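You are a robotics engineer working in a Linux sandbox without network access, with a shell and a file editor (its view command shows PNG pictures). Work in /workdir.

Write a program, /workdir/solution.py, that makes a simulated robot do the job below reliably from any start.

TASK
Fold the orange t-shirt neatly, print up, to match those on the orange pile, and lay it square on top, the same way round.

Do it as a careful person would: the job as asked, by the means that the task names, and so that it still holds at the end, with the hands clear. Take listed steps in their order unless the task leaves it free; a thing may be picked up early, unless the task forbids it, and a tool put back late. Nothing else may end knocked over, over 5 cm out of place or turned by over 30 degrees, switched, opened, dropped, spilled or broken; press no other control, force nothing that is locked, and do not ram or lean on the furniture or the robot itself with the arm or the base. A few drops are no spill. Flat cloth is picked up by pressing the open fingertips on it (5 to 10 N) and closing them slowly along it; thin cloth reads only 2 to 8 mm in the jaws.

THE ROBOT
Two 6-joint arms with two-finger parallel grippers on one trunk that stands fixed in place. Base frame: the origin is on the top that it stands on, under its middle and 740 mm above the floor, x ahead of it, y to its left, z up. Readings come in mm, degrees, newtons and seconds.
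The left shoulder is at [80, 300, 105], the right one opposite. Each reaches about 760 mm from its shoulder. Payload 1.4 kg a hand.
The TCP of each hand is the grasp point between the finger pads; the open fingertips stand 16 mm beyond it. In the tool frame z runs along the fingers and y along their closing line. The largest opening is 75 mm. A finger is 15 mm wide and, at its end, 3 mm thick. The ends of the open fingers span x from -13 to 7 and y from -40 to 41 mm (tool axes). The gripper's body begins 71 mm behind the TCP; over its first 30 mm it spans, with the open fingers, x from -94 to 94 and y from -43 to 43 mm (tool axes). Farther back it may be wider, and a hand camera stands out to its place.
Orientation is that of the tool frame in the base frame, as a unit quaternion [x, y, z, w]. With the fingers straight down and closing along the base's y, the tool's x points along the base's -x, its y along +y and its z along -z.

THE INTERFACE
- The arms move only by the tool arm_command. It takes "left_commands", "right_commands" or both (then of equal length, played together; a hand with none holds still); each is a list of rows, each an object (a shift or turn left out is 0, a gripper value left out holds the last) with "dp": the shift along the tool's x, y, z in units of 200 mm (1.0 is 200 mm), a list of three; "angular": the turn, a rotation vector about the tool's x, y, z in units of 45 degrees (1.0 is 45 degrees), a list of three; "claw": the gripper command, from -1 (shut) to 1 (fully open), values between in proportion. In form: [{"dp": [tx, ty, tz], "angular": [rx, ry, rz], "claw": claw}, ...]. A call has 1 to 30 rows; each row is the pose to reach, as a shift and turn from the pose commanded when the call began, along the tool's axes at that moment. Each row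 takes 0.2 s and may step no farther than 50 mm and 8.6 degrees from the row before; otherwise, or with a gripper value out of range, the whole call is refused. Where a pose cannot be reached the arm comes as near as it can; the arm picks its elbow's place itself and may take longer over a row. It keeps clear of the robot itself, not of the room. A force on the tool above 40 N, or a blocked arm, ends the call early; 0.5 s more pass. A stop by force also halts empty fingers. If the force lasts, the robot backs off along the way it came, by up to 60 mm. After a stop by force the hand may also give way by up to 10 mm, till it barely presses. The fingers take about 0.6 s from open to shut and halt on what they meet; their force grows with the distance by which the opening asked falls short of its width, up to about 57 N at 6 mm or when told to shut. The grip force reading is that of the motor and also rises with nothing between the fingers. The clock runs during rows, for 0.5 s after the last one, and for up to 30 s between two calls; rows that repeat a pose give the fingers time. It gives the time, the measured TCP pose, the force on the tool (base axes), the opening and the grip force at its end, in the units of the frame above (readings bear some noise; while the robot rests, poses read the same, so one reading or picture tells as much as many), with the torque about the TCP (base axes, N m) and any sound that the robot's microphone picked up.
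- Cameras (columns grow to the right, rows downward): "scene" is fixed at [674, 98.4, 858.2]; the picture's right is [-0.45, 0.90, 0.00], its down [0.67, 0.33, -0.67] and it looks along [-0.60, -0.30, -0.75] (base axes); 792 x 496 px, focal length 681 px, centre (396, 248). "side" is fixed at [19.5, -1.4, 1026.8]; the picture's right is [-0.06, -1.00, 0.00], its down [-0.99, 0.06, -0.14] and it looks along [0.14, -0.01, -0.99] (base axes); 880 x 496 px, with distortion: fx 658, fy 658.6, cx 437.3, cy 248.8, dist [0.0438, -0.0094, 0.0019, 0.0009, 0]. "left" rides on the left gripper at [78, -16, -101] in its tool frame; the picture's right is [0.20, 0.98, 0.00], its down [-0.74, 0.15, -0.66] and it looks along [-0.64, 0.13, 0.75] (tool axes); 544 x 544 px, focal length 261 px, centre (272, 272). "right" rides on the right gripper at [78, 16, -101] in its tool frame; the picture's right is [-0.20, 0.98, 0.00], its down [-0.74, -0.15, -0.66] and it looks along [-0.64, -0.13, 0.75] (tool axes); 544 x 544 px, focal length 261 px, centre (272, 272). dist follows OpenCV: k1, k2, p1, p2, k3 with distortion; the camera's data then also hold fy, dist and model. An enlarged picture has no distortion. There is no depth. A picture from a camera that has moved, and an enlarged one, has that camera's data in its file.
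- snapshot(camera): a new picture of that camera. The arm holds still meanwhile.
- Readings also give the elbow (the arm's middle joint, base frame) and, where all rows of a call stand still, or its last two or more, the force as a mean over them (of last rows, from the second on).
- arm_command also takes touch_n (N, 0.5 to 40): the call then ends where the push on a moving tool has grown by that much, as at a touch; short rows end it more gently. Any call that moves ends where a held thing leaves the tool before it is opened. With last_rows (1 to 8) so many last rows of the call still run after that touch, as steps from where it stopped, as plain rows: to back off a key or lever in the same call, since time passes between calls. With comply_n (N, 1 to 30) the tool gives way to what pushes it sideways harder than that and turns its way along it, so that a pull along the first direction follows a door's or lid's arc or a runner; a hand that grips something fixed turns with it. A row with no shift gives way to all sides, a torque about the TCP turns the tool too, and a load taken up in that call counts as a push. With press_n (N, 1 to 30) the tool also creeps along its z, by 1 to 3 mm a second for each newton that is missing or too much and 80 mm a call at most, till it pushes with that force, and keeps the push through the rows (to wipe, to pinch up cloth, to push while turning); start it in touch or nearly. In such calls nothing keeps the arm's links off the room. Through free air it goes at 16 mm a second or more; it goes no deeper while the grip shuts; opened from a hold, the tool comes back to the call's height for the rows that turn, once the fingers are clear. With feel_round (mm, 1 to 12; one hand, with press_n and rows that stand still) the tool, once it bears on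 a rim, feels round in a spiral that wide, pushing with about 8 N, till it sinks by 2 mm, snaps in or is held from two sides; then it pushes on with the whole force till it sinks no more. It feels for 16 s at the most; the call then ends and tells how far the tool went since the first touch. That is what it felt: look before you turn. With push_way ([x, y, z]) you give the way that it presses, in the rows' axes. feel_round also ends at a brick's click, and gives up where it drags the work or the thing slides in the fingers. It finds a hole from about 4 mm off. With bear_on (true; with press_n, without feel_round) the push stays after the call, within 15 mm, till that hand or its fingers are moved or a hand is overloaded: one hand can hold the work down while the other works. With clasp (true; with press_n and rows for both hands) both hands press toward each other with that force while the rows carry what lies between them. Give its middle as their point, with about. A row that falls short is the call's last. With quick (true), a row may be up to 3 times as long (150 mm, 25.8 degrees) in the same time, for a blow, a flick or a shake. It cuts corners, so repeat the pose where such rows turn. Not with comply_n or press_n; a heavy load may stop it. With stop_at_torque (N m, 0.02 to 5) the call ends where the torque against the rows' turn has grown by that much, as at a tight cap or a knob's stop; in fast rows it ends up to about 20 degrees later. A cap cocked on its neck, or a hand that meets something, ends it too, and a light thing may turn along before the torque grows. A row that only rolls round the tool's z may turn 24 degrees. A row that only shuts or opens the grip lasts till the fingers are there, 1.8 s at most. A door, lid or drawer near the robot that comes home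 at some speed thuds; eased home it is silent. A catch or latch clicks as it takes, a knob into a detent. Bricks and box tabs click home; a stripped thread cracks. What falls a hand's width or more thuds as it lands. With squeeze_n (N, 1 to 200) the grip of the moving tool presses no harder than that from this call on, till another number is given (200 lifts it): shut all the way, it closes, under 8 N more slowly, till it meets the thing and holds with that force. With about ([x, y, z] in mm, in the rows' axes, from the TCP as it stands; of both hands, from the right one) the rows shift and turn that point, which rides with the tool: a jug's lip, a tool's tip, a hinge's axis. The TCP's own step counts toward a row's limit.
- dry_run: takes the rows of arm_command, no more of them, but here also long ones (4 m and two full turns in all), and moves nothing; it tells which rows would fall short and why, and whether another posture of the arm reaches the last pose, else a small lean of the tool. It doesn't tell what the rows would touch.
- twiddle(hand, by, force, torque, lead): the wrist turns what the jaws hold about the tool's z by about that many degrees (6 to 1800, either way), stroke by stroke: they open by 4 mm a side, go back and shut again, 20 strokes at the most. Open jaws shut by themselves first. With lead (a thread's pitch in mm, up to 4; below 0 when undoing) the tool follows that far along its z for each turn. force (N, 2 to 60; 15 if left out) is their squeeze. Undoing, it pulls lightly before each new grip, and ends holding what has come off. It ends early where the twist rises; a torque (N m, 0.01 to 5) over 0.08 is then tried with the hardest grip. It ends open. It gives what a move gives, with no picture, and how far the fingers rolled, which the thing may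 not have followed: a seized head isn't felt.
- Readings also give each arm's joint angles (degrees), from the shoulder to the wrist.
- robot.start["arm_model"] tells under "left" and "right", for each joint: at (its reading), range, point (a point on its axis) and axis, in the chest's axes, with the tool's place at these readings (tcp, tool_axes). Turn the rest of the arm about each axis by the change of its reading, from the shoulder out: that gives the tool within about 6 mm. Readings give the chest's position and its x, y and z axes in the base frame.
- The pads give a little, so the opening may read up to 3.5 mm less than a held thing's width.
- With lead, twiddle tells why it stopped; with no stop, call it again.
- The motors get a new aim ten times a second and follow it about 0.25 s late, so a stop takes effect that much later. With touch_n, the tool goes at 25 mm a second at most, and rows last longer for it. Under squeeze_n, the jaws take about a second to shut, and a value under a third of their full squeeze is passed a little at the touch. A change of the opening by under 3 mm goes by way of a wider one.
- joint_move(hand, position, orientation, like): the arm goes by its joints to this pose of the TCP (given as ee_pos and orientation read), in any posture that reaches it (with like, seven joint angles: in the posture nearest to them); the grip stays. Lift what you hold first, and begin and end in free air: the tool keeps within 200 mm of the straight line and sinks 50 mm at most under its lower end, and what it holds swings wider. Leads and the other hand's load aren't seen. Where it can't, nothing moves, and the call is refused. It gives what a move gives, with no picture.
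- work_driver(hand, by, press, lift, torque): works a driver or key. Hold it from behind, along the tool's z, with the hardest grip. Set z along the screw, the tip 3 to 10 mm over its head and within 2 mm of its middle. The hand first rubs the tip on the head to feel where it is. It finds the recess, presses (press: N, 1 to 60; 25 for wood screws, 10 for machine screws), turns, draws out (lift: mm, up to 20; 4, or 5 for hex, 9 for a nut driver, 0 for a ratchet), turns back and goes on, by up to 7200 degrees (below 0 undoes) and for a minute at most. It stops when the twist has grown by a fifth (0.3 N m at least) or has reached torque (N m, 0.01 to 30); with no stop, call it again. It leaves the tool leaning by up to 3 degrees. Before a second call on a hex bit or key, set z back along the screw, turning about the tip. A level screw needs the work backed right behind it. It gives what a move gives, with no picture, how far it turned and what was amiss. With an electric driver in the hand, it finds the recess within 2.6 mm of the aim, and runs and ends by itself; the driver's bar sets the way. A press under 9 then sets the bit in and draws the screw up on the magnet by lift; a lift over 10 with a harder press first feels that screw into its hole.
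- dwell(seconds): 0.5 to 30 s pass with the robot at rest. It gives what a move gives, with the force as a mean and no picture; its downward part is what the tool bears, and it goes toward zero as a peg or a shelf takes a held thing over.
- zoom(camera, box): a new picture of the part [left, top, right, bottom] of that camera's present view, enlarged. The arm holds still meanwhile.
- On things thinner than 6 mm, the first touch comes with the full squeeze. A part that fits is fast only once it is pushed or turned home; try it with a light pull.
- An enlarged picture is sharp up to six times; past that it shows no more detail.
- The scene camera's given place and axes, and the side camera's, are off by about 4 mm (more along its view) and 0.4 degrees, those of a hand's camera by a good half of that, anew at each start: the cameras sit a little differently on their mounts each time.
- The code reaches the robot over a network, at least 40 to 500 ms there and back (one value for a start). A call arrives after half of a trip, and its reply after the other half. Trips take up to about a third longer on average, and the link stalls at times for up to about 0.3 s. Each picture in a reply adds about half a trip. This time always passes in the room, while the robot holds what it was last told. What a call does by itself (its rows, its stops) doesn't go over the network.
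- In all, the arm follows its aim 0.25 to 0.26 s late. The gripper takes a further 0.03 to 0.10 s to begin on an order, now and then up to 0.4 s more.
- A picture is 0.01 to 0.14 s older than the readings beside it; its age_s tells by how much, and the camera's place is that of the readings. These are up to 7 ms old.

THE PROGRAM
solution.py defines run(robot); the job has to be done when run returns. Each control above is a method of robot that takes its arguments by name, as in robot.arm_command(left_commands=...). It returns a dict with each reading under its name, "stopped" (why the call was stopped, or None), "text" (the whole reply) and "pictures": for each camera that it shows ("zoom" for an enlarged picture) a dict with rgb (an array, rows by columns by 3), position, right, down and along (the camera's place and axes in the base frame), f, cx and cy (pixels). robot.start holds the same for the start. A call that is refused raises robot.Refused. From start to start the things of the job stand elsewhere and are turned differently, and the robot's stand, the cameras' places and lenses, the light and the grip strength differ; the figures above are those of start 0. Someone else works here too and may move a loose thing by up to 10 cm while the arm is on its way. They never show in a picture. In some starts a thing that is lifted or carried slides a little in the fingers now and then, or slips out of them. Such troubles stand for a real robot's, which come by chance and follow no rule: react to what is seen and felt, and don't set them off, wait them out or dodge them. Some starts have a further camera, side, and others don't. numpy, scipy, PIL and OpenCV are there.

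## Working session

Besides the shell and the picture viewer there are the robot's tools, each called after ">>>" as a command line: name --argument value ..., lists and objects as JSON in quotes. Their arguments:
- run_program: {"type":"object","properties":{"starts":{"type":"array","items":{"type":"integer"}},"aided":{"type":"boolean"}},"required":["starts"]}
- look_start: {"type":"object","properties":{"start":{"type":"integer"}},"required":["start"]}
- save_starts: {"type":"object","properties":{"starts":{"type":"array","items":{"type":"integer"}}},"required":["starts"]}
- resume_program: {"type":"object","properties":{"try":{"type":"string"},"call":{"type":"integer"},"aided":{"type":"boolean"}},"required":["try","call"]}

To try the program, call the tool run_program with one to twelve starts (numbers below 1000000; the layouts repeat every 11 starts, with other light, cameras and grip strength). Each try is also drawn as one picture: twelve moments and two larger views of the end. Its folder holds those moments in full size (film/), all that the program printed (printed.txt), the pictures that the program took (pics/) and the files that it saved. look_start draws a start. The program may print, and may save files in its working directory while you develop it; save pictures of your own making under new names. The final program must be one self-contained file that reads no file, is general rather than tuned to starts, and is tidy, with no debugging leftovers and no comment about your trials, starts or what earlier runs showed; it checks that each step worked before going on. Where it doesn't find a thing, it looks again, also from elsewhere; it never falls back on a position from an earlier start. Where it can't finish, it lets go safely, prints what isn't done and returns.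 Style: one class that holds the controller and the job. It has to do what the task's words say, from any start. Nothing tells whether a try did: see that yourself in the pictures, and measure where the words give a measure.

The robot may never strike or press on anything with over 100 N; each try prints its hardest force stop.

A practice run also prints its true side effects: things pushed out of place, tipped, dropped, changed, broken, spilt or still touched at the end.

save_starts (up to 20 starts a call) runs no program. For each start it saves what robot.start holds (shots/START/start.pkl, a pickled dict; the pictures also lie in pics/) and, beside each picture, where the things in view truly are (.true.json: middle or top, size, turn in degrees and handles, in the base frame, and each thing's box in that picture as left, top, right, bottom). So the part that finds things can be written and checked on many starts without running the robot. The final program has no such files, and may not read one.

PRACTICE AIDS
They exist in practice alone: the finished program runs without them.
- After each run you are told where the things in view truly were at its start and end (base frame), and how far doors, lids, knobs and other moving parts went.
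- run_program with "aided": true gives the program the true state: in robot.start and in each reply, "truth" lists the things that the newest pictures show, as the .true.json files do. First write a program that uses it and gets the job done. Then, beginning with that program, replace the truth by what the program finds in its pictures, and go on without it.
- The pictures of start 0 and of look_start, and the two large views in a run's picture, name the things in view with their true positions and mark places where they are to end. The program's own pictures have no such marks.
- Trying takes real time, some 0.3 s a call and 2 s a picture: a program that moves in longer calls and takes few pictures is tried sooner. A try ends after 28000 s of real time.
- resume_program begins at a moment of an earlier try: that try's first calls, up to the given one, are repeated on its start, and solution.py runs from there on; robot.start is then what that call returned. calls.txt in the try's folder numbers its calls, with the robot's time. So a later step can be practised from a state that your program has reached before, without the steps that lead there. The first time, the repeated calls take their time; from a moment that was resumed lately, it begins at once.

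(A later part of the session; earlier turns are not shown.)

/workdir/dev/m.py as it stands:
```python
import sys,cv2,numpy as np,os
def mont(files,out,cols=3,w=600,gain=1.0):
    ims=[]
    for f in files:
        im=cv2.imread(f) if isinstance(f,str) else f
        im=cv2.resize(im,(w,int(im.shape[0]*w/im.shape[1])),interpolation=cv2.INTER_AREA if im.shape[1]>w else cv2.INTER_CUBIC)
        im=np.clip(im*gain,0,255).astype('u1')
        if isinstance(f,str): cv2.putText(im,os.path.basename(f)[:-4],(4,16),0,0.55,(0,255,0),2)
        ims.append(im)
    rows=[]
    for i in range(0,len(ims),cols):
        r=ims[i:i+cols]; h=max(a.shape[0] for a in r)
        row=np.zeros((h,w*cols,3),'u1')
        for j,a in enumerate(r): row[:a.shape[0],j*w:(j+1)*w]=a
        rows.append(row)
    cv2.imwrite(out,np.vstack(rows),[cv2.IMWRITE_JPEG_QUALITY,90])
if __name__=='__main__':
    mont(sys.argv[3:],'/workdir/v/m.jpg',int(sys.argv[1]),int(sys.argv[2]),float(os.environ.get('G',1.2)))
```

>>> run_program --starts '[0,1,2,3,4,5,6,7,8,9,10,11]' --aided true

```text
start 0: the program ran to its end; ended at 371 s after 144 calls; force stops 0; side effects: none; picture: runs/011_start0/film.png
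truly, at the start (base frame, mm): orange t-shirt middle [146.0, 12.0, 30.0], its own corners (two of the hem, then the upper outer ends) [[224.0, -6.0, 2.0], [156.0, 41.0, 4.0], [154.0, 98.0, 1.0], [205.0, -75.0, 1.0]], the middle of its top edge [46.0, 32.0, 9.0], 18% lying open; folded orange t-shirt middle [205.0, 520.0, 31.0], turned 90.0 degrees; folded orange t-shirt middle [196.0, 516.0, 10.0], turned 88.0 degrees
truly, at the end (base frame, mm): orange t-shirt middle [225.0, -11.0, 9.0], its own corners (two of the hem, then the upper outer ends) [[193.0, 238.0, 13.0], [258.0, 54.0, 2.0], [219.0, -250.0, 19.0], [417.0, 119.0, 2.0]], the middle of its top edge [318.0, -146.0, 2.0], 51% lying open; folded orange t-shirt middle [205.0, 520.0, 31.0], turned 90.0 degrees; folded orange t-shirt middle [196.0, 516.0, 10.0], turned 88.0 degrees
TROUBLE 144 the shirt would not lie flat

start 1: the program ran to its end; ended at 352 s after 144 calls; force stops 0; side effects: none; picture: runs/011_start1/film.png
truly, at the start (base frame, mm): orange t-shirt middle [162.0, -102.0, 30.0], its own corners (two of the hem, then the upper outer ends) [[82.0, -91.0, 2.0], [154.0, -132.0, 4.0], [160.0, -189.0, 1.0], [96.0, -20.0, 1.0]], the middle of its top edge [263.0, -115.0, 9.0], 18% lying open; folded orange t-shirt middle [112.0, -540.0, 10.0], turned -63.0 degrees; folded orange t-shirt middle [106.0, -549.0, 31.0], turned -60.0 degrees
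truly, at the end (base frame, mm): orange t-shirt middle [247.0, -48.0, 9.0], its own corners (two of the hem, then the upper outer ends) [[236.0, 206.0, 11.0], [377.0, 138.0, 2.0], [420.0, -196.0, 1.0], [273.0, -102.0, 8.0]], the middle of its top edge [199.0, -240.0, 13.0], 61% lying open; folded orange t-shirt middle [106.0, -549.0, 31.0], turned -60.0 degrees
TROUBLE 144 the shirt would not lie flat

start 2: the program ran to its end; ended at 286 s after 129 calls; force stops 0; side effects: none; picture: runs/011_start2/film.png
truly, at the start (base frame, mm): orange t-shirt middle [183.0, -132.0, 30.0], its own corners (two of the hem, then the upper outer ends) [[120.0, -82.0, 2.0], [161.0, -153.0, 4.0], [137.0, -205.0, 1.0], [168.0, -28.0, 1.0]], the middle of its top edge [264.0, -194.0, 9.0], 18% lying open; folded orange t-shirt middle [134.0, -554.0, 10.0], turned -89.0 degrees; folded orange t-shirt middle [123.0, -561.0, 31.0], turned -87.0 degrees
truly, at the end (base frame, mm): orange t-shirt middle [254.0, 31.0, 7.0], its own corners (two of the hem, then the upper outer ends) [[464.0, 199.0, 2.0], [471.0, -139.0, 15.0], [176.0, -220.0, 12.0], [205.0, 290.0, 13.0]], the middle of its top edge [125.0, 39.0, 2.0], 69% lying open; folded orange t-shirt middle [123.0, -561.0, 31.0], turned -87.0 degrees
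TROUBLE 129 the shirt would not lie flat

start 3: the program ran to its end; ended at 360 s after 155 calls; force stops 0; side effects: none; picture: runs/011_start3/film.png
truly, at the start (base frame, mm): orange t-shirt middle [195.0, -38.0, 30.0], its own corners (two of the hem, then the upper outer ends) [[123.0, -3.0, 2.0], [179.0, -64.0, 4.0], [167.0, -120.0, 1.0], [158.0, 60.0, 1.0]], the middle of its top edge [288.0, -81.0, 9.0], 17% lying open; folded orange t-shirt middle [202.0, -584.0, 10.0], turned -105.0 degrees; folded orange t-shirt middle [192.0, -582.0, 31.0], turned -103.0 degrees
truly, at the end (base frame, mm): orange t-shirt middle [222.0, -31.0, 12.0], its own corners (two of the hem, then the upper outer ends) [[210.0, 79.0, 6.0], [176.0, 253.0, 5.0], [427.0, 65.0, 1.0], [186.0, -260.0, 17.0]], the middle of its top edge [318.0, -186.0, 2.0], 56% lying open
TROUBLE 72 the right hand cannot reach [493. -87. 219. 147.   2.  -1.   0.]
TROUBLE 155 a move ended early (it fell short)

start 4: the program ran to its end; ended at 374 s after 149 calls; force stops 0; side effects: club tee is still touched; picture: runs/011_start4/film.png
truly, at the start (base frame, mm): orange t-shirt middle [198.0, 67.0, 30.0], its own corners (two of the hem, then the upper outer ends) [[278.0, 77.0, 2.0], [198.0, 98.0, 4.0], [178.0, 151.0, 1.0], [282.0, 4.0, 1.0]], the middle of its top edge [97.0, 53.0, 9.0], 17% lying open; folded orange t-shirt middle [271.0, 509.0, 31.0], turned 92.0 degrees; folded orange t-shirt middle [263.0, 504.0, 10.0], turned 89.0 degrees; flash card pack middle [319.0, -685.0, 9.0], turned 97.0 degrees
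truly, at the end (base frame, mm): orange t-shirt middle [234.0, -6.0, 10.0], its own corners (two of the hem, then the upper outer ends) [[421.0, 183.0, 2.0], [438.0, -152.0, 6.0], [185.0, -252.0, 1.0], [185.0, 234.0, 1.0]], the middle of its top edge [212.0, -18.0, 2.0], 62% lying open; folded orange t-shirt middle [263.0, 504.0, 10.0], turned 89.0 degrees; folded orange t-shirt middle [271.0, 509.0, 31.0], turned 92.0 degrees
TROUBLE 45 a move ended early (stopped in row 3 (left hand): the arm was blocked (arm near the other arm); the commanded pose is now the measured one)
TROUBLE 149 a move ended early (it fell short)

start 5: the program ran to its end; ended at 312 s after 133 calls; force stops 0; side effects: none; picture: runs/011_start5/film.png
truly, at the start (base frame, mm): orange t-shirt middle [221.0, -67.0, 30.0], its own corners (two of the hem, then the upper outer ends) [[142.0, -79.0, 2.0], [222.0, -98.0, 4.0], [244.0, -150.0, 1.0], [135.0, -7.0, 1.0]], the middle of its top edge [322.0, -50.0, 9.0], 18% lying open; folded orange t-shirt middle [193.0, -545.0, 10.0], turned -62.0 degrees; folded orange t-shirt middle [187.0, -554.0, 31.0], turned -59.0 degrees
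truly, at the end (base frame, mm): orange t-shirt middle [230.0, -43.0, 10.0], its own corners (two of the hem, then the upper outer ends) [[379.0, 134.0, 2.0], [186.0, 243.0, 2.0], [251.0, -110.0, 5.0], [337.0, -219.0, 5.0]], the middle of its top edge [188.0, -225.0, 26.0], 54% lying open; folded orange t-shirt middle [187.0, -554.0, 31.0], turned -59.0 degrees; folded orange t-shirt middle [193.0, -545.0, 10.0], turned -62.0 degrees
TROUBLE 133 the shirt would not lie flat

start 6: the program ran to its end; ended at 293 s after 129 calls; force stops 0; side effects: club tee is still touched; picture: runs/011_start6/film.png
truly, at the start (base frame, mm): orange t-shirt middle [213.0, -55.0, 30.0], its own corners (two of the hem, then the upper outer ends) [[132.0, -50.0, 2.0], [207.0, -85.0, 4.0], [218.0, -141.0, 1.0], [141.0, 22.0, 1.0]], the middle of its top edge [315.0, -59.0, 9.0], 18% lying open; folded orange t-shirt middle [217.0, -523.0, 10.0], turned -77.0 degrees; folded orange t-shirt middle [207.0, -536.0, 31.0], turned -74.0 degrees
truly, at the end (base frame, mm): orange t-shirt middle [278.0, 40.0, 19.0], its own corners (two of the hem, then the upper outer ends) [[337.0, -57.0, 30.0], [271.0, -137.0, 1.0], [240.0, -80.0, 1.0], [329.0, 286.0, 57.0]], the middle of its top edge [225.0, 60.0, 2.0], 29% lying open; folded orange t-shirt middle [217.0, -523.0, 10.0], turned -77.0 degrees; folded orange t-shirt middle [207.0, -536.0, 31.0], turned -74.0 degrees
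TROUBLE 73 a move ended early (it fell short)
TROUBLE 129 a move ended early (stopped in row 8 (right hand): the held thing left the tool; the commanded pose is now the measured one)

start 7: the program ran to its end; ended at 290 s after 133 calls; force stops 0; side effects: none; picture: runs/011_start7/film.png
truly, at the start (base frame, mm): orange t-shirt middle [207.0, -116.0, 30.0], its own corners (two of the hem, then the upper outer ends) [[134.0, -82.0, 2.0], [191.0, -142.0, 4.0], [180.0, -198.0, 1.0], [169.0, -19.0, 1.0]], the middle of its top edge [301.0, -158.0, 9.0], 18% lying open; folded orange t-shirt middle [248.0, -518.0, 10.0], turned -93.0 degrees; folded orange t-shirt middle [240.0, -520.0, 31.0], turned -91.0 degrees
truly, at the end (base frame, mm): orange t-shirt middle [316.0, 5.0, 8.0], its own corners (two of the hem, then the upper outer ends) [[447.0, -248.0, 2.0], [240.0, -224.0, 6.0], [325.0, 127.0, 10.0], [548.0, 121.0, 3.0]], the middle of its top edge [315.0, 112.0, 6.0], 69% lying open; folded orange t-shirt middle [240.0, -520.0, 31.0], turned -91.0 degrees; folded orange t-shirt middle [248.0, -518.0, 10.0], turned -93.0 degrees
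TROUBLE 133 the shirt would not lie flat

start 8: the program ran to its end; ended at 253 s after 116 calls; force stops 0; side effects: none; picture: runs/011_start8/film.png
truly, at the start (base frame, mm): orange t-shirt middle [135.0, -49.0, 30.0], its own corners (two of the hem, then the upper outer ends) [[72.0, 1.0, 2.0], [113.0, -70.0, 4.0], [89.0, -122.0, 1.0], [120.0, 55.0, 1.0]], the middle of its top edge [216.0, -111.0, 9.0], 18% lying open; folded orange t-shirt middle [186.0, -492.0, 10.0], turned -76.0 degrees; folded orange t-shirt middle [176.0, -505.0, 31.0], turned -73.0 degrees
truly, at the end (base frame, mm): orange t-shirt middle [260.0, -40.0, 12.0], its own corners (two of the hem, then the upper outer ends) [[188.0, 202.0, 26.0], [244.0, 46.0, 4.0], [241.0, -284.0, 4.0], [449.0, 66.0, 14.0]], the middle of its top edge [347.0, -198.0, 2.0], 49% lying open; folded orange t-shirt middle [176.0, -505.0, 31.0], turned -73.0 degrees; folded orange t-shirt middle [186.0, -492.0, 10.0], turned -76.0 degrees
TROUBLE 116 the shirt would not lie flat

start 9: the program ran to its end; ended at 343 s after 150 calls; force stops 0; side effects: none; picture: runs/011_start9/film.png
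truly, at the start (base frame, mm): orange t-shirt middle [231.0, -126.0, 30.0], its own corners (two of the hem, then the upper outer ends) [[152.0, -138.0, 2.0], [232.0, -157.0, 4.0], [254.0, -209.0, 1.0], [145.0, -66.0, 1.0]], the middle of its top edge [332.0, -109.0, 9.0], 18% lying open; folded orange t-shirt middle [121.0, -565.0, 10.0], turned -113.0 degrees; folded orange t-shirt middle [111.0, -567.0, 31.0], turned -110.0 degrees
truly, at the end (base frame, mm): orange t-shirt middle [260.0, -61.0, 11.0], its own corners (two of the hem, then the upper outer ends) [[349.0, -39.0, 14.0], [201.0, 205.0, 7.0], [455.0, 64.0, 8.0], [197.0, -243.0, 1.0]], the middle of its top edge [367.0, -203.0, 2.0], 53% lying open
TROUBLE 150 the shirt would not lie flat

start 10: the program ran to its end; ended at 383 s after 160 calls; force stops 0; side effects: none; picture: runs/011_start10/film.png
truly, at the start (base frame, mm): orange t-shirt middle [189.0, -148.0, 30.0], its own corners (two of the hem, then the upper outer ends) [[115.0, -117.0, 2.0], [174.0, -175.0, 4.0], [165.0, -232.0, 1.0], [147.0, -52.0, 1.0]], the middle of its top edge [284.0, -187.0, 9.0], 18% lying open; folded orange t-shirt middle [186.0, -527.0, 10.0], turned -62.0 degrees; folded orange t-shirt middle [180.0, -536.0, 31.0], turned -60.0 degrees
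truly, at the end (base frame, mm): orange t-shirt middle [247.0, 14.0, 7.0], its own corners (two of the hem, then the upper outer ends) [[190.0, -265.0, 2.0], [344.0, -46.0, 11.0], [205.0, 253.0, 25.0], [441.0, -109.0, 7.0]], the middle of its top edge [357.0, 159.0, 8.0], 56% lying open; folded orange t-shirt middle [180.0, -536.0, 31.0], turned -60.0 degrees
TROUBLE 160 the shirt would not lie flat

start 11: the program ran to its end; ended at 306 s after 131 calls; force stops 0; side effects: none; picture: runs/011_start11/film.png
truly, at the start (base frame, mm): orange t-shirt middle [146.0, 12.0, 30.0], its own corners (two of the hem, then the upper outer ends) [[224.0, -6.0, 2.0], [156.0, 41.0, 4.0], [154.0, 98.0, 1.0], [205.0, -75.0, 1.0]], the middle of its top edge [46.0, 32.0, 9.0], 18% lying open; folded orange t-shirt middle [205.0, 520.0, 31.0], turned 90.0 degrees; folded orange t-shirt middle [196.0, 516.0, 10.0], turned 88.0 degrees
truly, at the end (base frame, mm): orange t-shirt middle [256.0, 23.0, 11.0], its own corners (two of the hem, then the upper outer ends) [[232.0, -212.0, 4.0], [411.0, -188.0, 2.0], [456.0, 145.0, -3.0], [253.0, 137.0, 30.0]], the middle of its top edge [216.0, 98.0, 2.0], 57% lying open; folded orange t-shirt middle [205.0, 520.0, 31.0], turned 90.0 degrees; folded orange t-shirt middle [196.0, 516.0, 10.0], turned 88.0 degrees
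TROUBLE 131 the shirt would not lie flat
```

```bash
cd /workdir; cat > dev/rows.py <<'E'
"""rows.py RUN starts... : one row of looks per start"""
import sys,glob,cv2,numpy as np,os
run=sys.argv[1]; W=int(os.environ.get('W',230)); C=int(os.environ.get('C',8)); pat=os.environ.get('P','')
rows=[]
for s in sys.argv[2:]:
    fs=[f for f in sorted(glob.glob(f'/workdir/runs/{run}_start{s}/v*.png')) if any(p in f for p in pat.split(',')) and not (os.environ.get('X') and os.environ['X'] in f)]
    ims=[]
    for f in fs:
        im=cv2.imread(f)[:,30:370]; im=cv2.resize(im,(W,int(W*310/340)),interpolation=cv2.INTER_AREA); im=np.clip(im*1.2,0,255).astype('u1')
        cv2.putText(im,s+' '+os.path.basename(f)[1:-4][:12],(2,12),0,.45,(0,255,255),1); ims.append(im)
    if not ims: continue
    while len(ims)%C: ims.append(0*ims[0])
    rows+=[np.hstack(ims[i:i+C]) for i in range(0,len(ims),C)]
cv2.imwrite('/workdir/v/m.jpg',np.vstack(rows),[1,90])
E
python3 dev/rows.py 011 0 1 2
```

```text
(no output)
```

View /workdir/v/m.jpg

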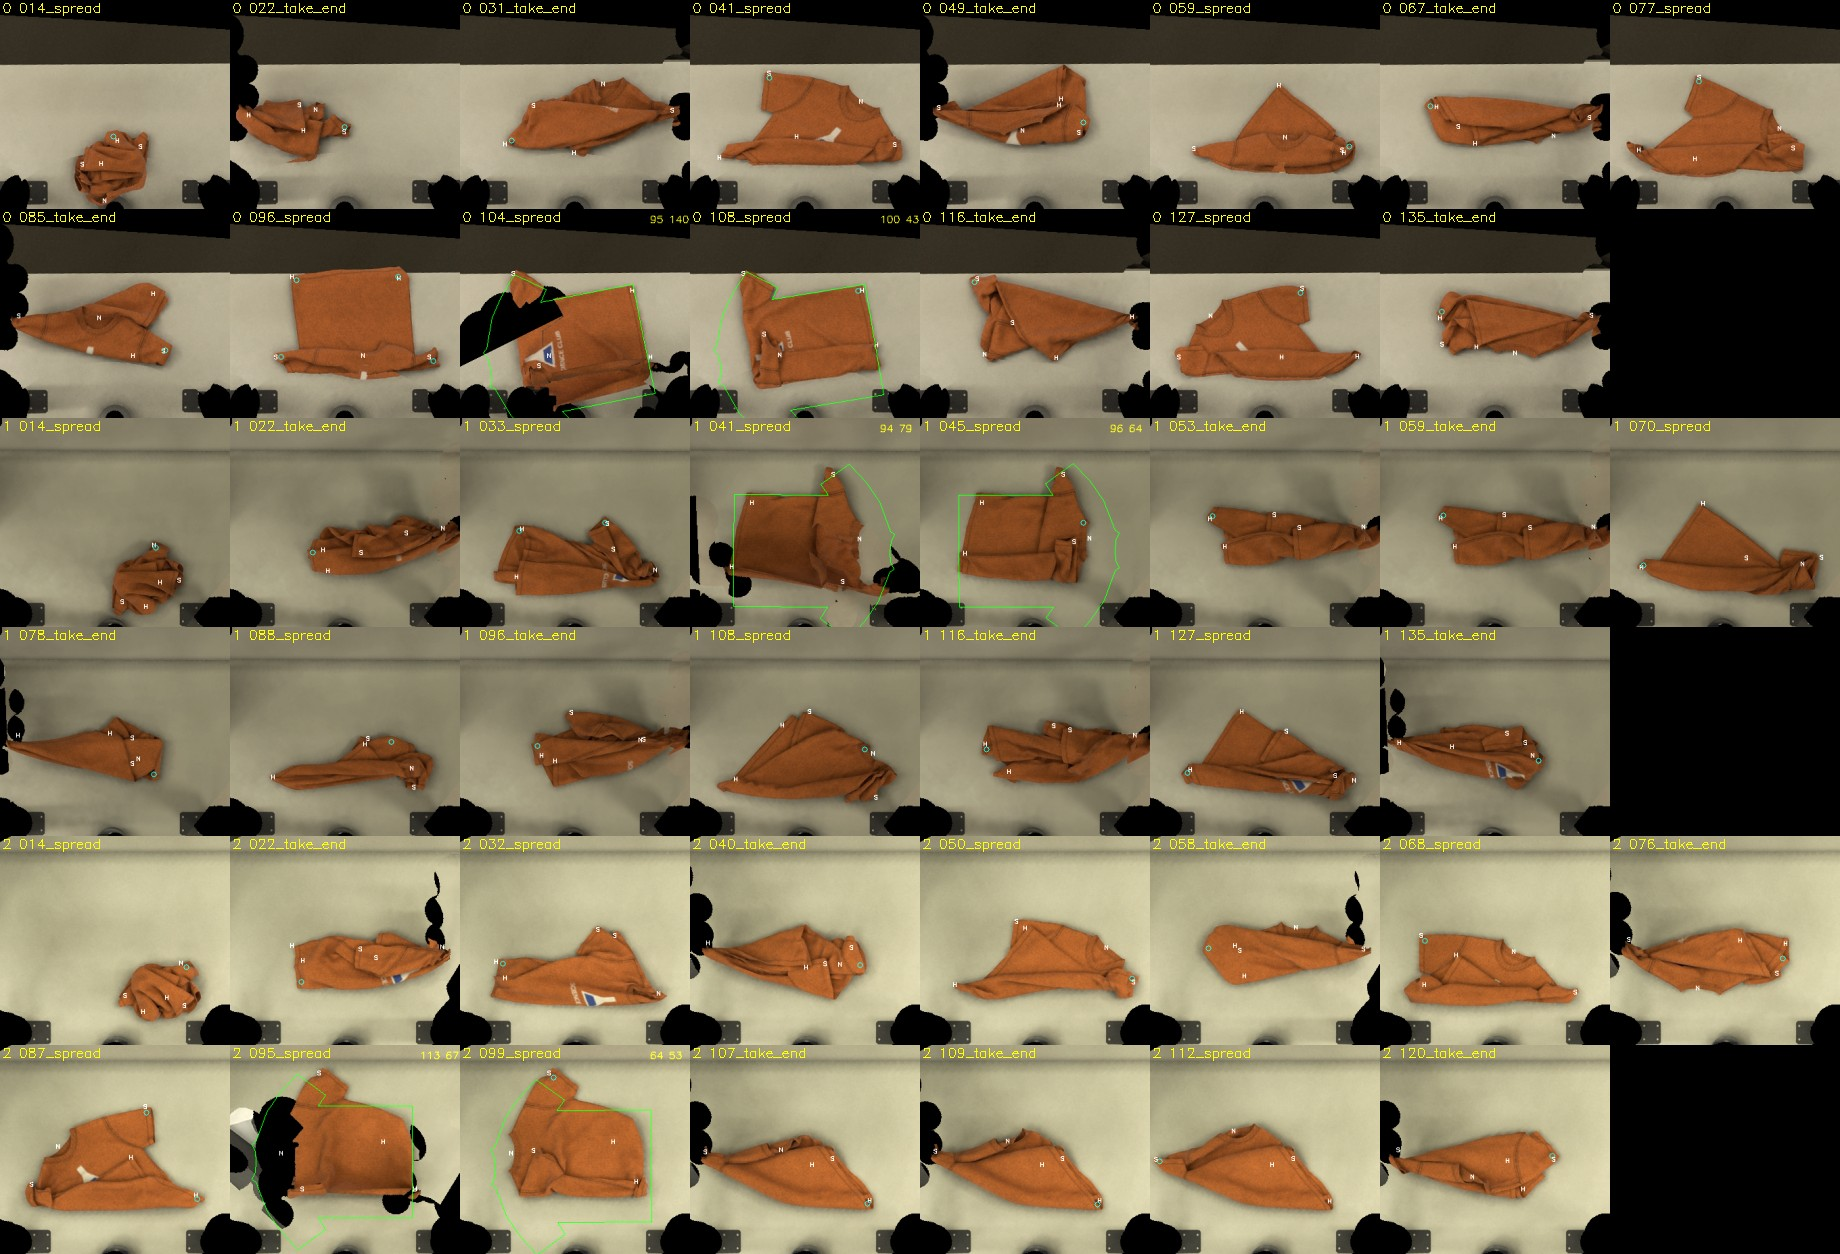

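```bash
cd /workdir; C=10 W=190 python3 dev/rows.py 011 3 4 5 6; cp v/m.jpg v/m1.jpg;  C=10 W=190 python3 dev/rows.py 011 7 8 9 10 11
```

```text
(no output)
```

View /workdir/v/m1.jpg

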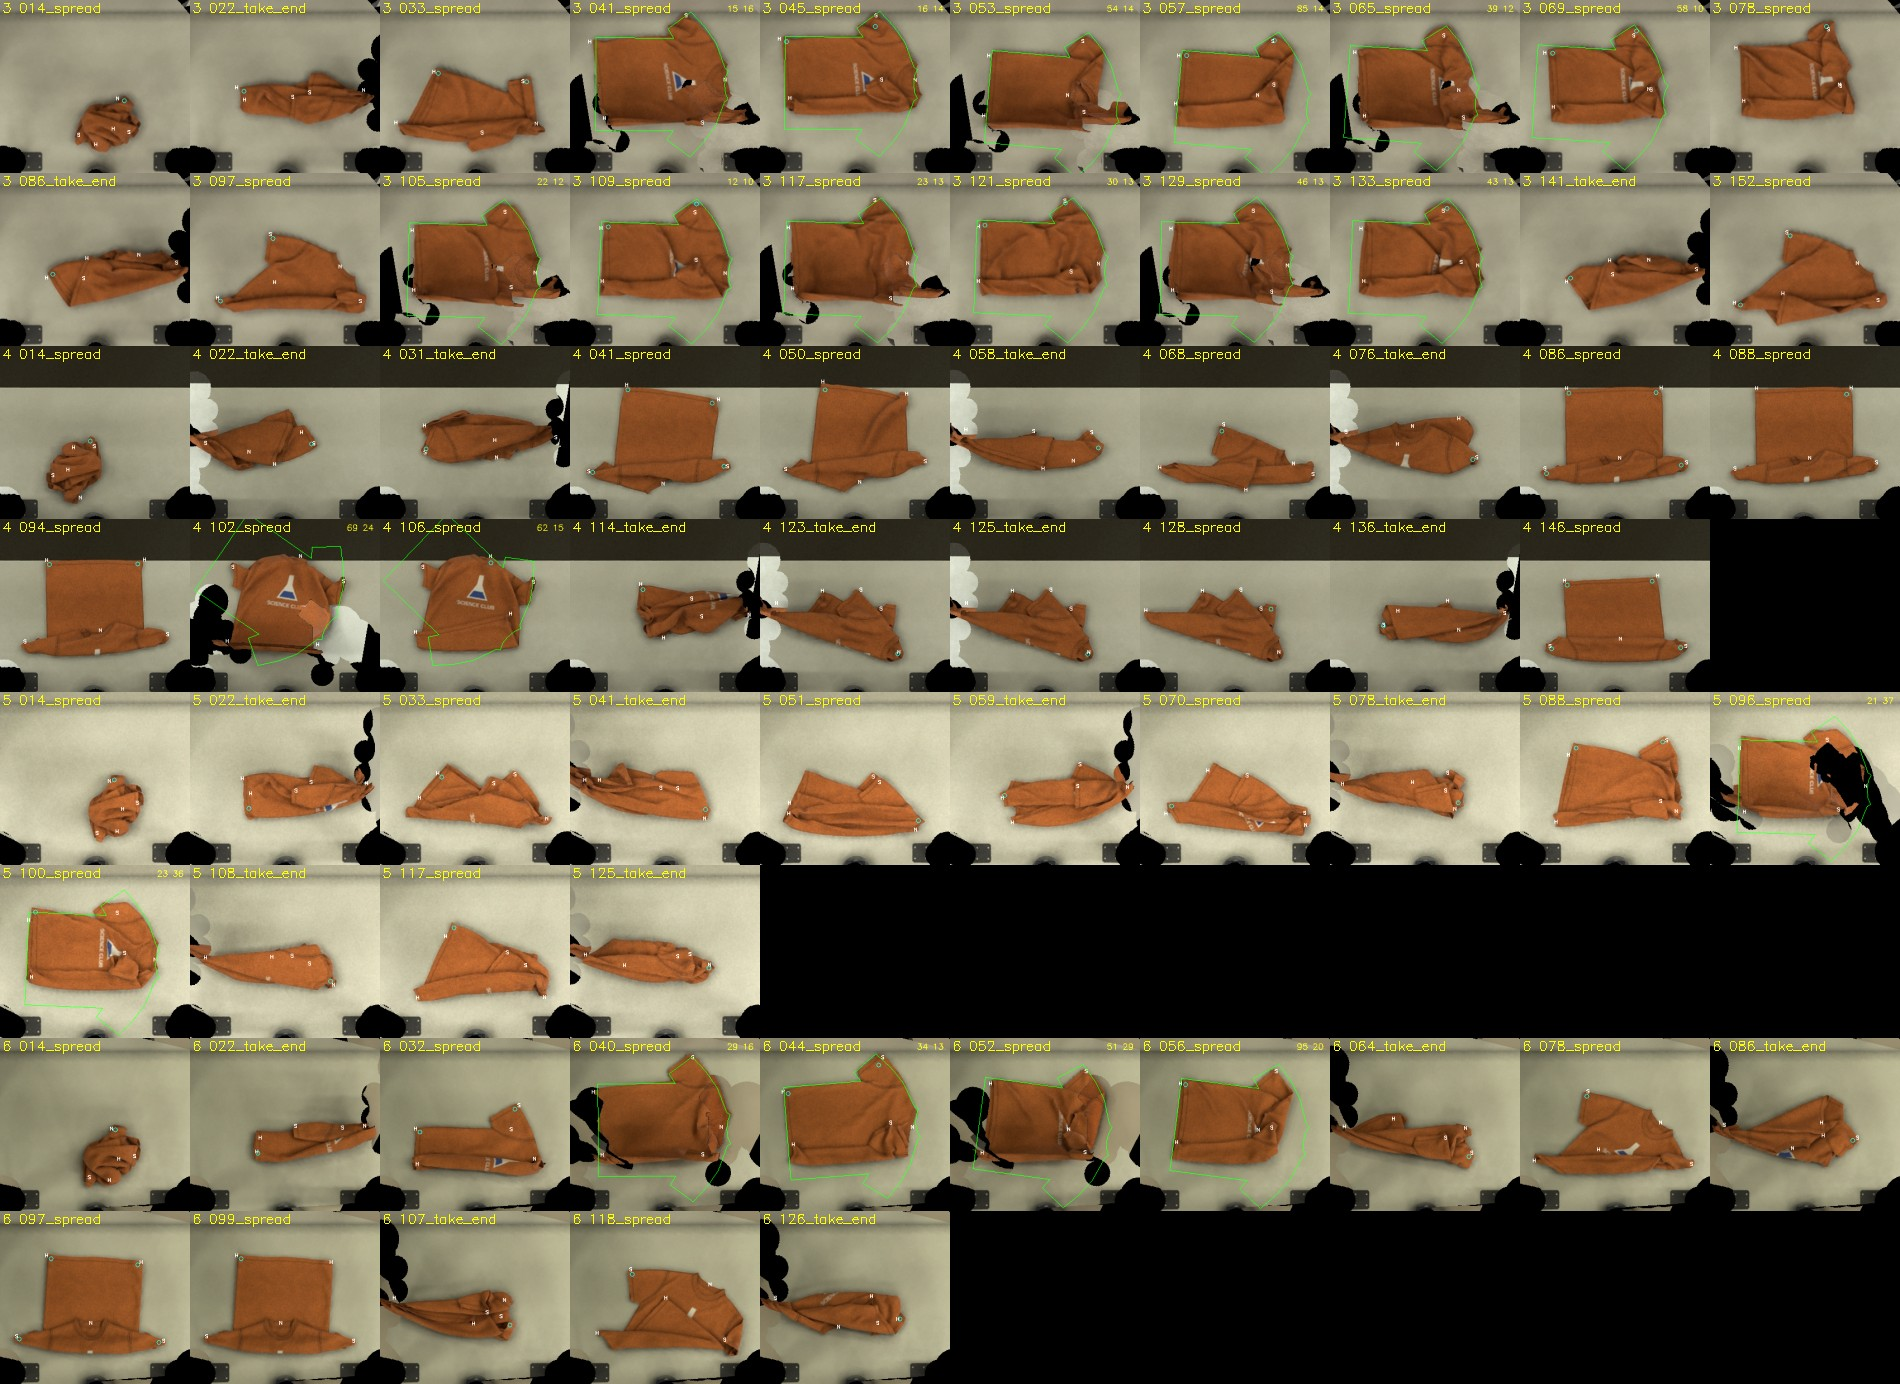

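View /workdir/v/m.jpg

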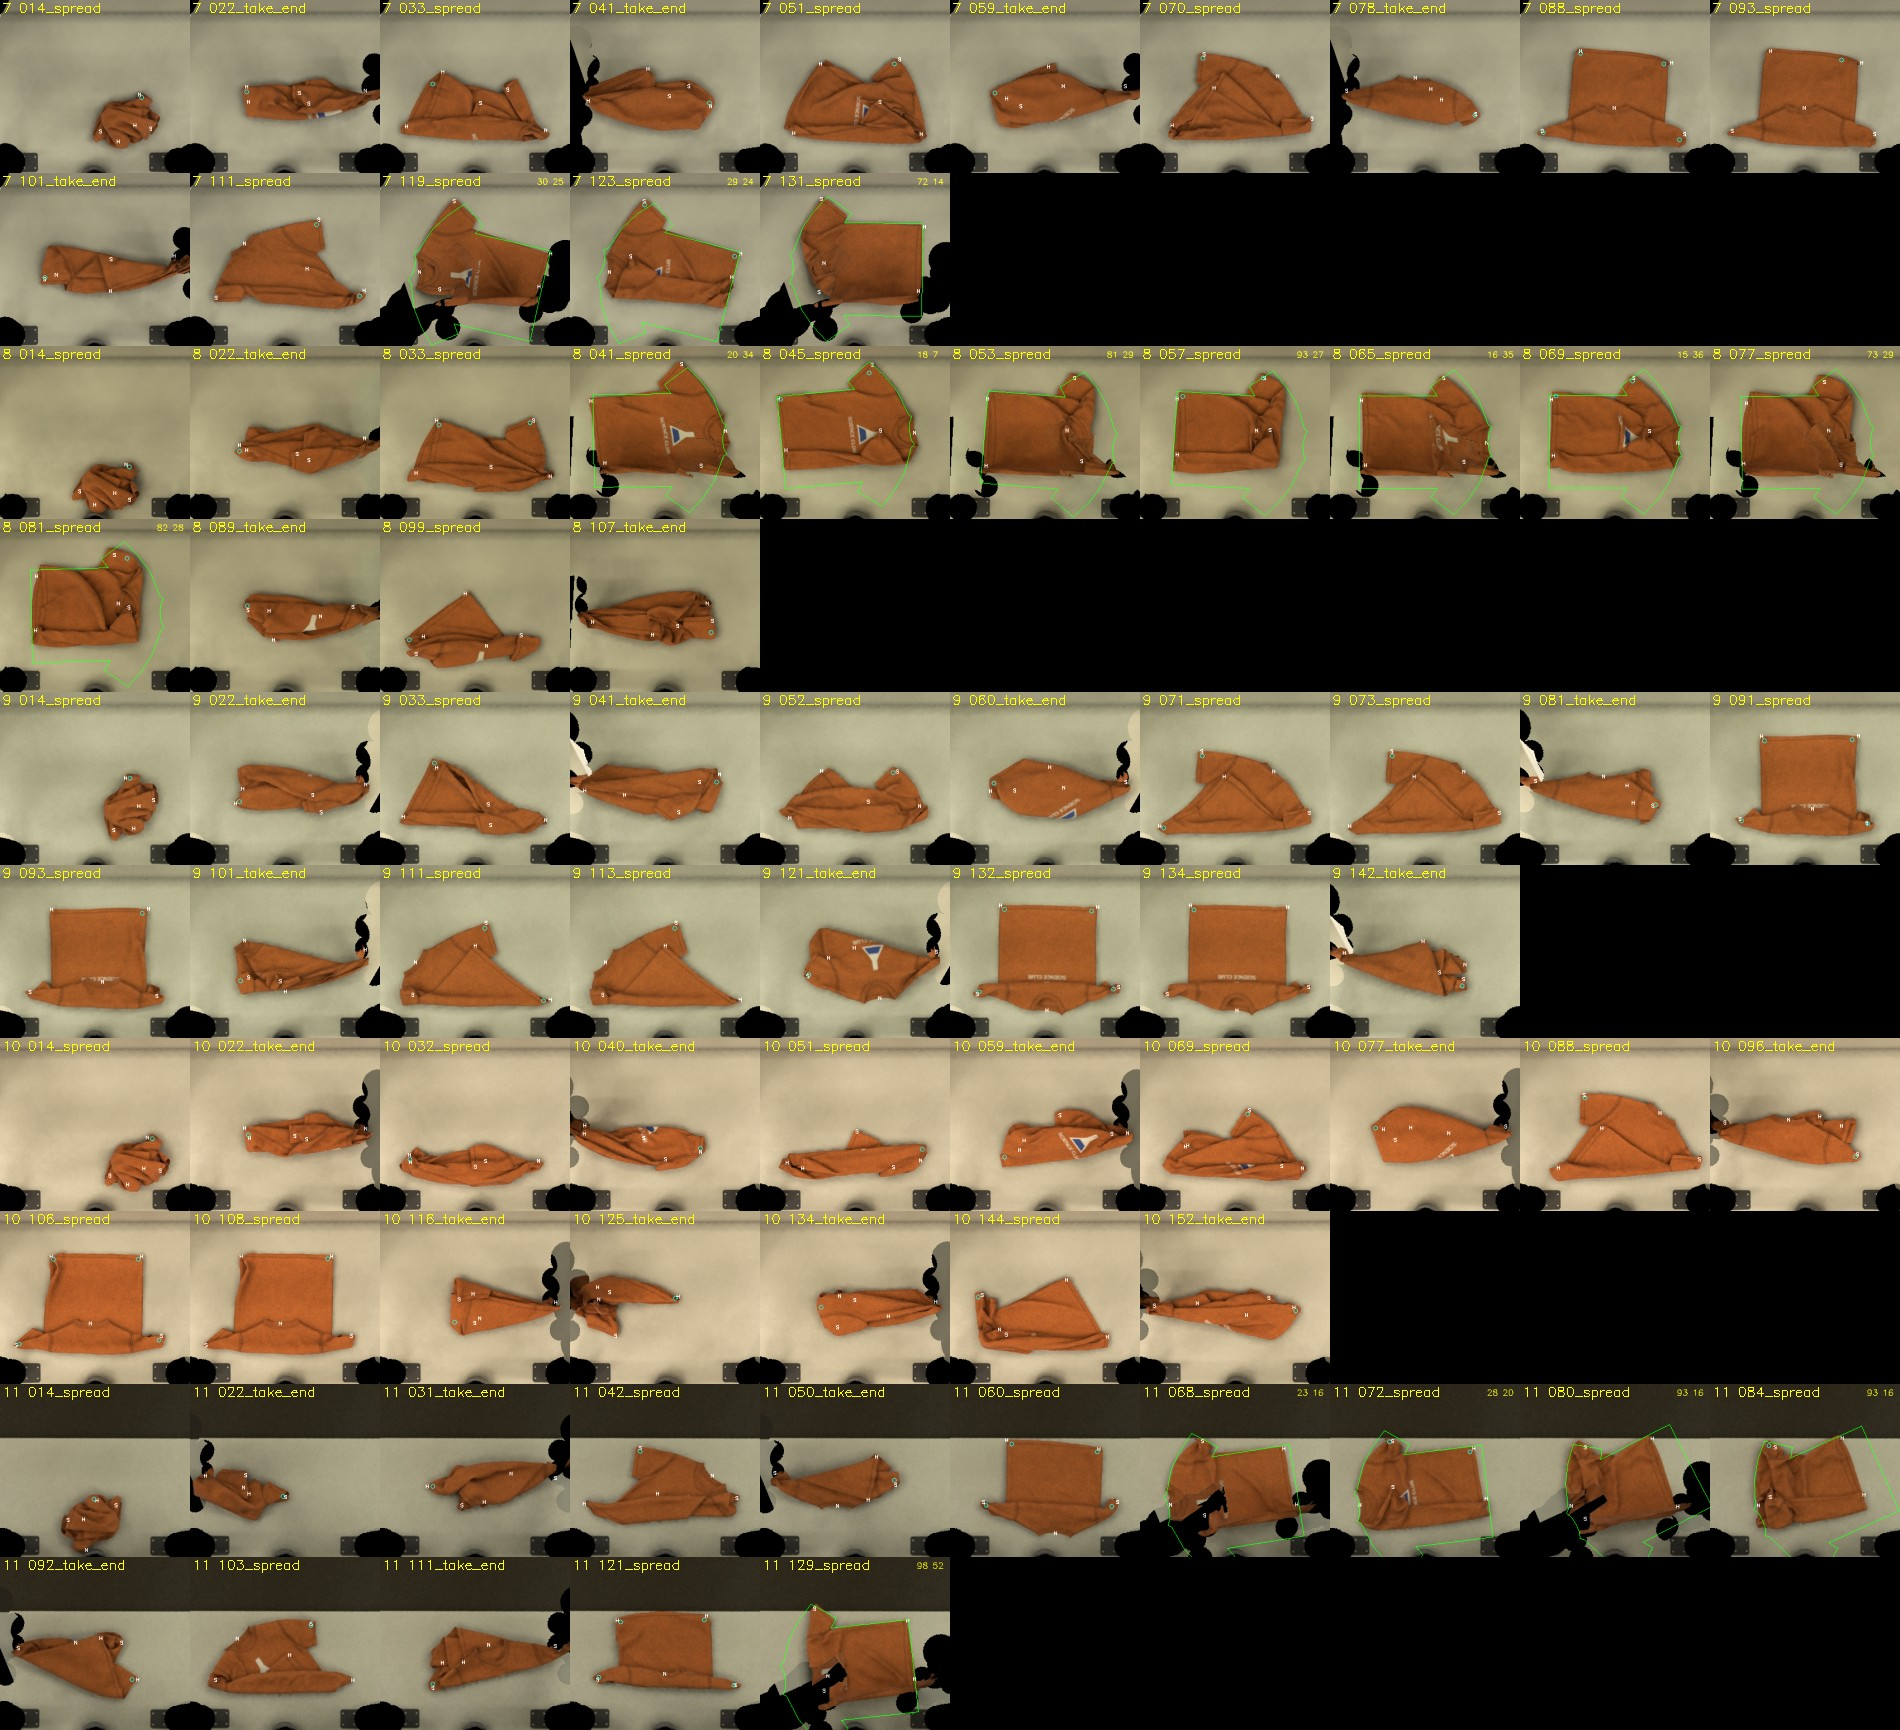

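```bash
cd /workdir; for s in 3 4 6; do echo "== $s"; grep -B3 -A4 TROUBLE runs/011_start$s/log.txt | grep -v "   T \[" | cut -c1-330; done | sed 's/joints allow a turn about the tool.s z of//g' | head -60; echo; grep -h PINCH runs/011_start*/log.txt | awk '{print $2}' | sort | uniq -c; grep -h "PINCH False" runs/011_start*/log.txt; grep -h dry_run runs/011_start*/log.txt | cut -c1-170 | head -12
```

```text
== 3
#71 pinch_two/hover 22 t=156/874 l[445, 225, 77] F[1, 1, 2] w44.5 r[522, -75, 79] F[0, 0, 1] w45.4 ["left : [180.0, -60.0]", "right : [30.0, 0.0]"]
#72 pinch/pinch 16 t=167/956 l[454, 222, 55] F[-2, 0, -1] w2.9 r[532, -72, 70] F[-6, -5, -1] w3.5 ["left : [180.0, -60.0]", "right : [30.0, 0.0]"]
   PINCH True ('left', [449, 223], 50, [0, 0], -180) ('right', [525, -74], 146, [12, -8], 10)
TROUBLE the right hand cannot reach [493. -87. 219. 147.   2.  -1.   0.]
#73 job/recover 3 t=169/967 l[449, 224, 56] F[0, 0, -2] w44.8 r[526, -75, 70] F[-8, -6, -2] w44.8 ["left : [180.0, -60.0]", "right : [30.0, 0.0]"]
#74 job/recover 3 t=170/968 l[454, 223, 194] F[-1, 0, -3] w44.8 r[526, -77, 188] F[0, -1, -2] w44.8 ["left : [30.0, -60.0]", "right : [30.0, 0.0]"]
#75 joint_move []
#76 joint_move []
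--
   look spread area 98744 print 0
#154 pinch_two/hover 13 t=358/2137 l[163, 231, 73] F[3, 2, 1] w45.4 r[404, 49, 78] F[0, 1, 1] w44.5 ["left : [110.0, 0.0]", "right : [110.0, -130.0]"]
#155 pinch/pinch 16 t=360/2138 l[168, 230, 73] F[1, 1, 3] w45.4 r[405, 48, 38] F[0, 0, 0] w44.5 ["left hand out of reach, approached as far as the arm can: row 1 (row 1: the arm would meet the robot's body; short by 39.0 mm and 0.0 degrees)", "left : [110.0, 0.0]", "right joints allow a t
TROUBLE a move ended early (it fell short)
== 4
#44 pinch/pinch 16 t=106/712 l[215, -213, 51] F[0, 1, -2] w5.2 r[442, -163, 58] F[-2, -1, -1] w3.1 ["left : [50.0, 0.0]", "right : [60.0, -130.0]"]
   PINCH True ('left', [213, -206], 49, [-16, -19], 20) ('right', [431, -166], -37, [11, -9], 170)
#45 spread/lay_by_side 16 t=107/726 l[218, -203, 72] F[0, 0, 1] w5.2 r[431, -166, 73] F[0, 0, 0] w3.1 ['left hand out of reach, approached as far as the arm can: row 2 (row 2: the arm would meet the other arm; short by 13.0 mm and 1.0 degrees)', 'right hand out of reach, approached as far as the arm can: row 2 (row 2: the arm wo
TROUBLE a move ended early (stopped in row 3 (left hand): the arm was blocked (arm near the other arm); the commanded pose is now the measured one)
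#46 job/recover 3 t=109/737 l[219, -207, 69] F[1, -1, 3] w45.3 r[439, -164, 73] F[0, 0, 1] w45.3 ["left : [50.0, 0.0]", "right : [60.0, -50.0]", 'stops so far: 1']
#47 joint_move ['the left forearm leant on something, up to 5 N', 'stops so far: 1']
#48 joint_move ['stops so far: 1']
--
   look spread area 109800 print 0
#148 pinch_two/hover 15 t=373/2433 l[171, 226, 76] F[2, 2, 2] w44.9 r[392, 163, 84] F[1, 0, 2] w44.7 ["left : [130.0, 0.0]", "right : [110.0, -120.0]", 'stops so far: 1']
#149 pinch/pinch 16 t=374/2434 l[175, 225, 75] F[1, 1, 3] w44.9 r[392, 160, 39] F[0, 0, 0] w44.7 ["left hand out of reach, approached as far as the arm can: row 1 (row 1: the arm would meet the robot's body; short by 40.0 mm and 0.0 degrees)", "left : [120.0, 0.0]", "right joints allow a 
TROUBLE a move ended early (it fell short)
== 6
#71 spread/lay_across 1 t=158/1094 l[398, 286, 537] F[0, -5, 0] w2.8 r[401, -287, 540] F[-1, 4, -7] w3.2 ["left : [110.0, -110.0]", "right : [110.0, -110.0]"]
#72 lay_across/shake 4 t=159/1105 l[404, 281, 521] F[-1, -2, -6] w2.8 r[399, -289, 526] F[0, 2, -2] w3.2 ["left : [110.0, -110.0]", "right : [110.0, -110.0]"]
#73 spread/lay_across 17 t=163/1131 l[202, 286, 57] F[1, -2, 1] w2.8 r[201, -283, 53] F[1, 2, 1] w3.2 ["left hand out of reach, approached as far as the arm can: row 17 (row 17: the arm would meet the robot's body; short by 5.0 mm and 0.0 degrees)", "left : [0.0, -130.0]", "right joints a
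TROUBLE a move ended early (it fell short)
#74 job/recover 3 t=164/1139 l[208, 290, 54] F[-1, -2, 0] w44.5 r[208, -288, 49] F[-3, -1, 0] w44.9 ["left : [0.0, -120.0]", "right : [120.0, 0.0]"]
#75 joint_move []
#76 joint_move []
--
   look take_ends area 52968 print 50
#128 pinch_one/hover 13 t=289/1993 r[245, -164, 73] F[1, -1, 1] w44.8 ["right : [0.0, -240.0]"]
#129 pinch/pinch 15 t=293/2020 r[266, -152, 22] F[0, 0, 2] w9.5 ["right : [0.0, -240.0]", 'stopped in row 8 (right hand): the held thing left the tool; the commanded pose is now the measured one']
TROUBLE a move ended early (stopped in row 8 (right hand): the held thing left the tool; the commanded pose is now the measured one)

      2 False
    153 True
   PINCH False ('left', [348, 154], 90, [0, 0], -180)
   PINCH False ('right', [466, -148], -57, [0, 0], -180)
#89 dry_run ["left hand would fall short: row 14, 15 (row 14: the arm would meet the robot's body; short by 14.0 mm and 1.0 degrees; no clear posture reaches the last pos
#90 dry_run ["left hand would fall short: row 26, 27 (row 26: the arm would meet the robot's body; short by 14.0 mm and 1.0 degrees; no clear posture reaches the last pos
#91 dry_run ["left hand would fall short: row 26, 27 (row 26: the arm would meet the robot's body; short by 13.0 mm and 1.0 degrees; no clear posture reaches the last pos
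```

```bash
cd /workdir; python3 dev/m.py 4 400 runs/011_start3/v045_spread.png runs/011_start3/v057_spread.png runs/011_start4/v106_spread.png runs/011_start9/v132_spread.png runs/011_start{0,3,5,9}/h_before.jpg; sed -n 1,45p runs/011_start3/log.txt | grep -v "   T \[" | cut -c1-150
```

```text
#1 run/run 7 t=2/1 l[319, 343, 355] F[0, -1, -4] w45.1 r[324, -342, 359] F[0, 1, -4] w45.1 ["left joints allow a turn about the tool's z of: [120.0, -
edge 602.0 602.0
pile {'name': 'folded orange t-shirt', 'centre': [192.0, -582.0, 31.0], 'size': [215.0, 244.0, 21.0], 'yaw': -103.0, 'tilt': 0, 'foot_top_z': [21.0, 4
vp {'at': array([ 116.02714164, -615.05707324,  300.        ]), 'yaw': np.float64(-179.91640599380906), 'lean': array([ 19.37710448, -24.591949  ]), '
#6 job/handview 20 t=9/9 r[116, -610, 300] F[0, 1, -1] w74.9 ["right joints allow a turn about the tool's z of: [30.0, -50.0]"]
#8 run/job 20 t=14/13 r[319, -347, 357] F[-2, 0, -7] w45.1 ["right joints allow a turn about the tool's z of: [120.0, -120.0]"]
#9 run/job 7 t=17/15 r[324, -65, 324] F[-3, -2, -6] w45.1 ["right joints allow a turn about the tool's z of: [120.0, -120.0]"]
#12 run/job 7 t=20/18 r[323, -344, 356] F[0, 0, -3] w45.1 ["right joints allow a turn about the tool's z of: [120.0, -120.0]"]
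   look spread area 30040 print 0
#16 pinch_one/hover 9 t=23/22 r[271, -110, 81] F[0, 0, 1] w45.1 ["right joints allow a turn about the tool's z of: [80.0, -160.0]"]
#17 pinch/pinch 15 t=28/47 r[284, -98, 54] F[0, 0, -2] w2.6 ["right joints allow a turn about the tool's z of: [80.0, -160.0]"]
   PINCH True ('right', [278, -104], 1, [0, 0], -179)
#18 take_ends/draw_out 17 t=32/88 r[291, 22, 586] F[0, -2, 1] w2.6 ["right joints allow a turn about the tool's z of: [110.0, -110.0]"]
#19 take_ends/draw_out 8 t=35/106 r[298, 35, 579] F[2, -1, 0] w2.6 ["right joints allow a turn about the tool's z of: [110.0, -110.0]"]
#20 take_ends/draw_out 21 t=40/153 r[301, -286, 67] F[0, 0, 1] w2.2 ["right joints allow a turn about the tool's z of: [120.0, -120.0]"]
   look take_ends area 53616 print 0
#24 pinch_one/hover 10 t=44/189 l[307, 150, 77] F[0, 1, 0] w45.1 ["left joints allow a turn about the tool's z of: [210.0, -40.0]"]
#25 pinch/pinch 15 t=49/229 l[319, 144, 56] F[1, 1, -2] w3.5 ["left joints allow a turn about the tool's z of: [210.0, -30.0]"]
   PINCH True ('left', [313, 147], 54, [0, 0], -179)
#26 spread/lay_across 17 t=53/268 l[399, 219, 531] F[1, -1, 5] w3.5 r[404, -227, 525] F[2, 0, 6] w2.2 ["left joints allow a turn about the tool's z of
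#27 spread/lay_across 1 t=55/276 l[403, 236, 533] F[0, -3, 3] w3.5 r[404, -241, 529] F[1, 3, 4] w2.2 ["left joints allow a turn about the tool's z of:
#28 spread/lay_across 1 t=56/286 l[402, 253, 533] F[3, -6, 7] w3.5 r[404, -255, 530] F[0, 3, -4] w2.6 ["left joints allow a turn about the tool's z of
#29 lay_across/shake 4 t=58/301 l[394, 252, 531] F[1, -2, 5] w3.5 r[398, -255, 530] F[0, 0, 3] w2.6 ["left joints allow a turn about the tool's z of: 
#30 spread/lay_across 17 t=62/336 l[198, 249, 54] F[3, -1, 0] w3.5 r[196, -249, 55] F[3, 2, 1] w2.6 ["left joints allow a turn about the tool's z of: 
#31 lay_across/release 12 t=66/352 l[322, 340, 363] F[-1, -2, -3] w45.4 r[320, -340, 359] F[-1, 1, -3] w45.1 ["left joints allow a turn about the tool
   look spread area 97152 print 0
#35 pinch_two/hover 9 t=70/356 l[370, 133, 81] F[0, 1, 0] w45.4 r[337, -188, 80] F[0, 0, 0] w45.1 ["left joints allow a turn about the tool's z of: [1
#36 pinch/pinch 15 t=75/392 l[381, 129, 52] F[1, 0, -2] w2.2 r[355, -182, 55] F[0, -1, -2] w1.9 ["left joints allow a turn about the tool's z of: [170
   PINCH True ('left', [376, 131], 24, [0, 0], -180) ('right', [346, -185], -36, [0, 0], -180)
#37 spread/lay_by_side 16 t=79/426 l[391, 211, 466] F[0, -1, 0] w2.2 r[393, -125, 554] F[2, 0, 8] w1.9 ["left joints allow a turn about the tool's z o
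#38 lay_by_side/shake 4 t=80/437 l[378, 212, 474] F[0, 2, 0] w2.2 r[376, -124, 563] F[0, 0, 3] w1.9 ["left joints allow a turn about the tool's z of: 
#39 spread/lay_by_side 21 t=85/470 l[206, 211, 76] F[3, 0, 1] w2.2 r[203, -125, 162] F[0, 0, 2] w1.9 ["left joints allow a turn about the tool's z of:
   look spread area 151340 print 902
   fit [300.0, -255.0, 0.0, 1.0] [335.8, -226.4, 0.5, 1.0] 14.600000381469727 15.800000190734863
#42 spread/finish_flap 7 t=88/496 l[283, 231, 41] F[-3, -1, -1] w2.2 r[358, -90, 42] F[-5, -2, -1] w1.9 ["left joints allow a turn about the tool's z 
#43 finish_flap/release 13 t=92/508 l[321, 340, 359] F[-1, -1, -2] w45.4 r[326, -341, 356] F[0, 0, -2] w45.4 ["left joints allow a turn about the tool
   look spread area 133880 print 645
   fit [335.8, -226.4, 0.5, 1.0] [338.9, -223.0, 0.4, 1.0] 16.0 14.199999809265137
#47 pinch_two/hover 10 t=96/514 l[476, 243, 75] F[-1, 0, 0] w45.4 r[528, -76, 80] F[0, 0, 2] w45.4 ["left joints allow a turn about the tool's z of: [
#48 pinch/pinch 17 t=106/584 l[496, 242, 56] F[-2, 0, -1] w3.5 r[547, -67, 58] F[-4, -2, -3] w2.9 ["left joints allow a turn about the tool's z of: [1
```

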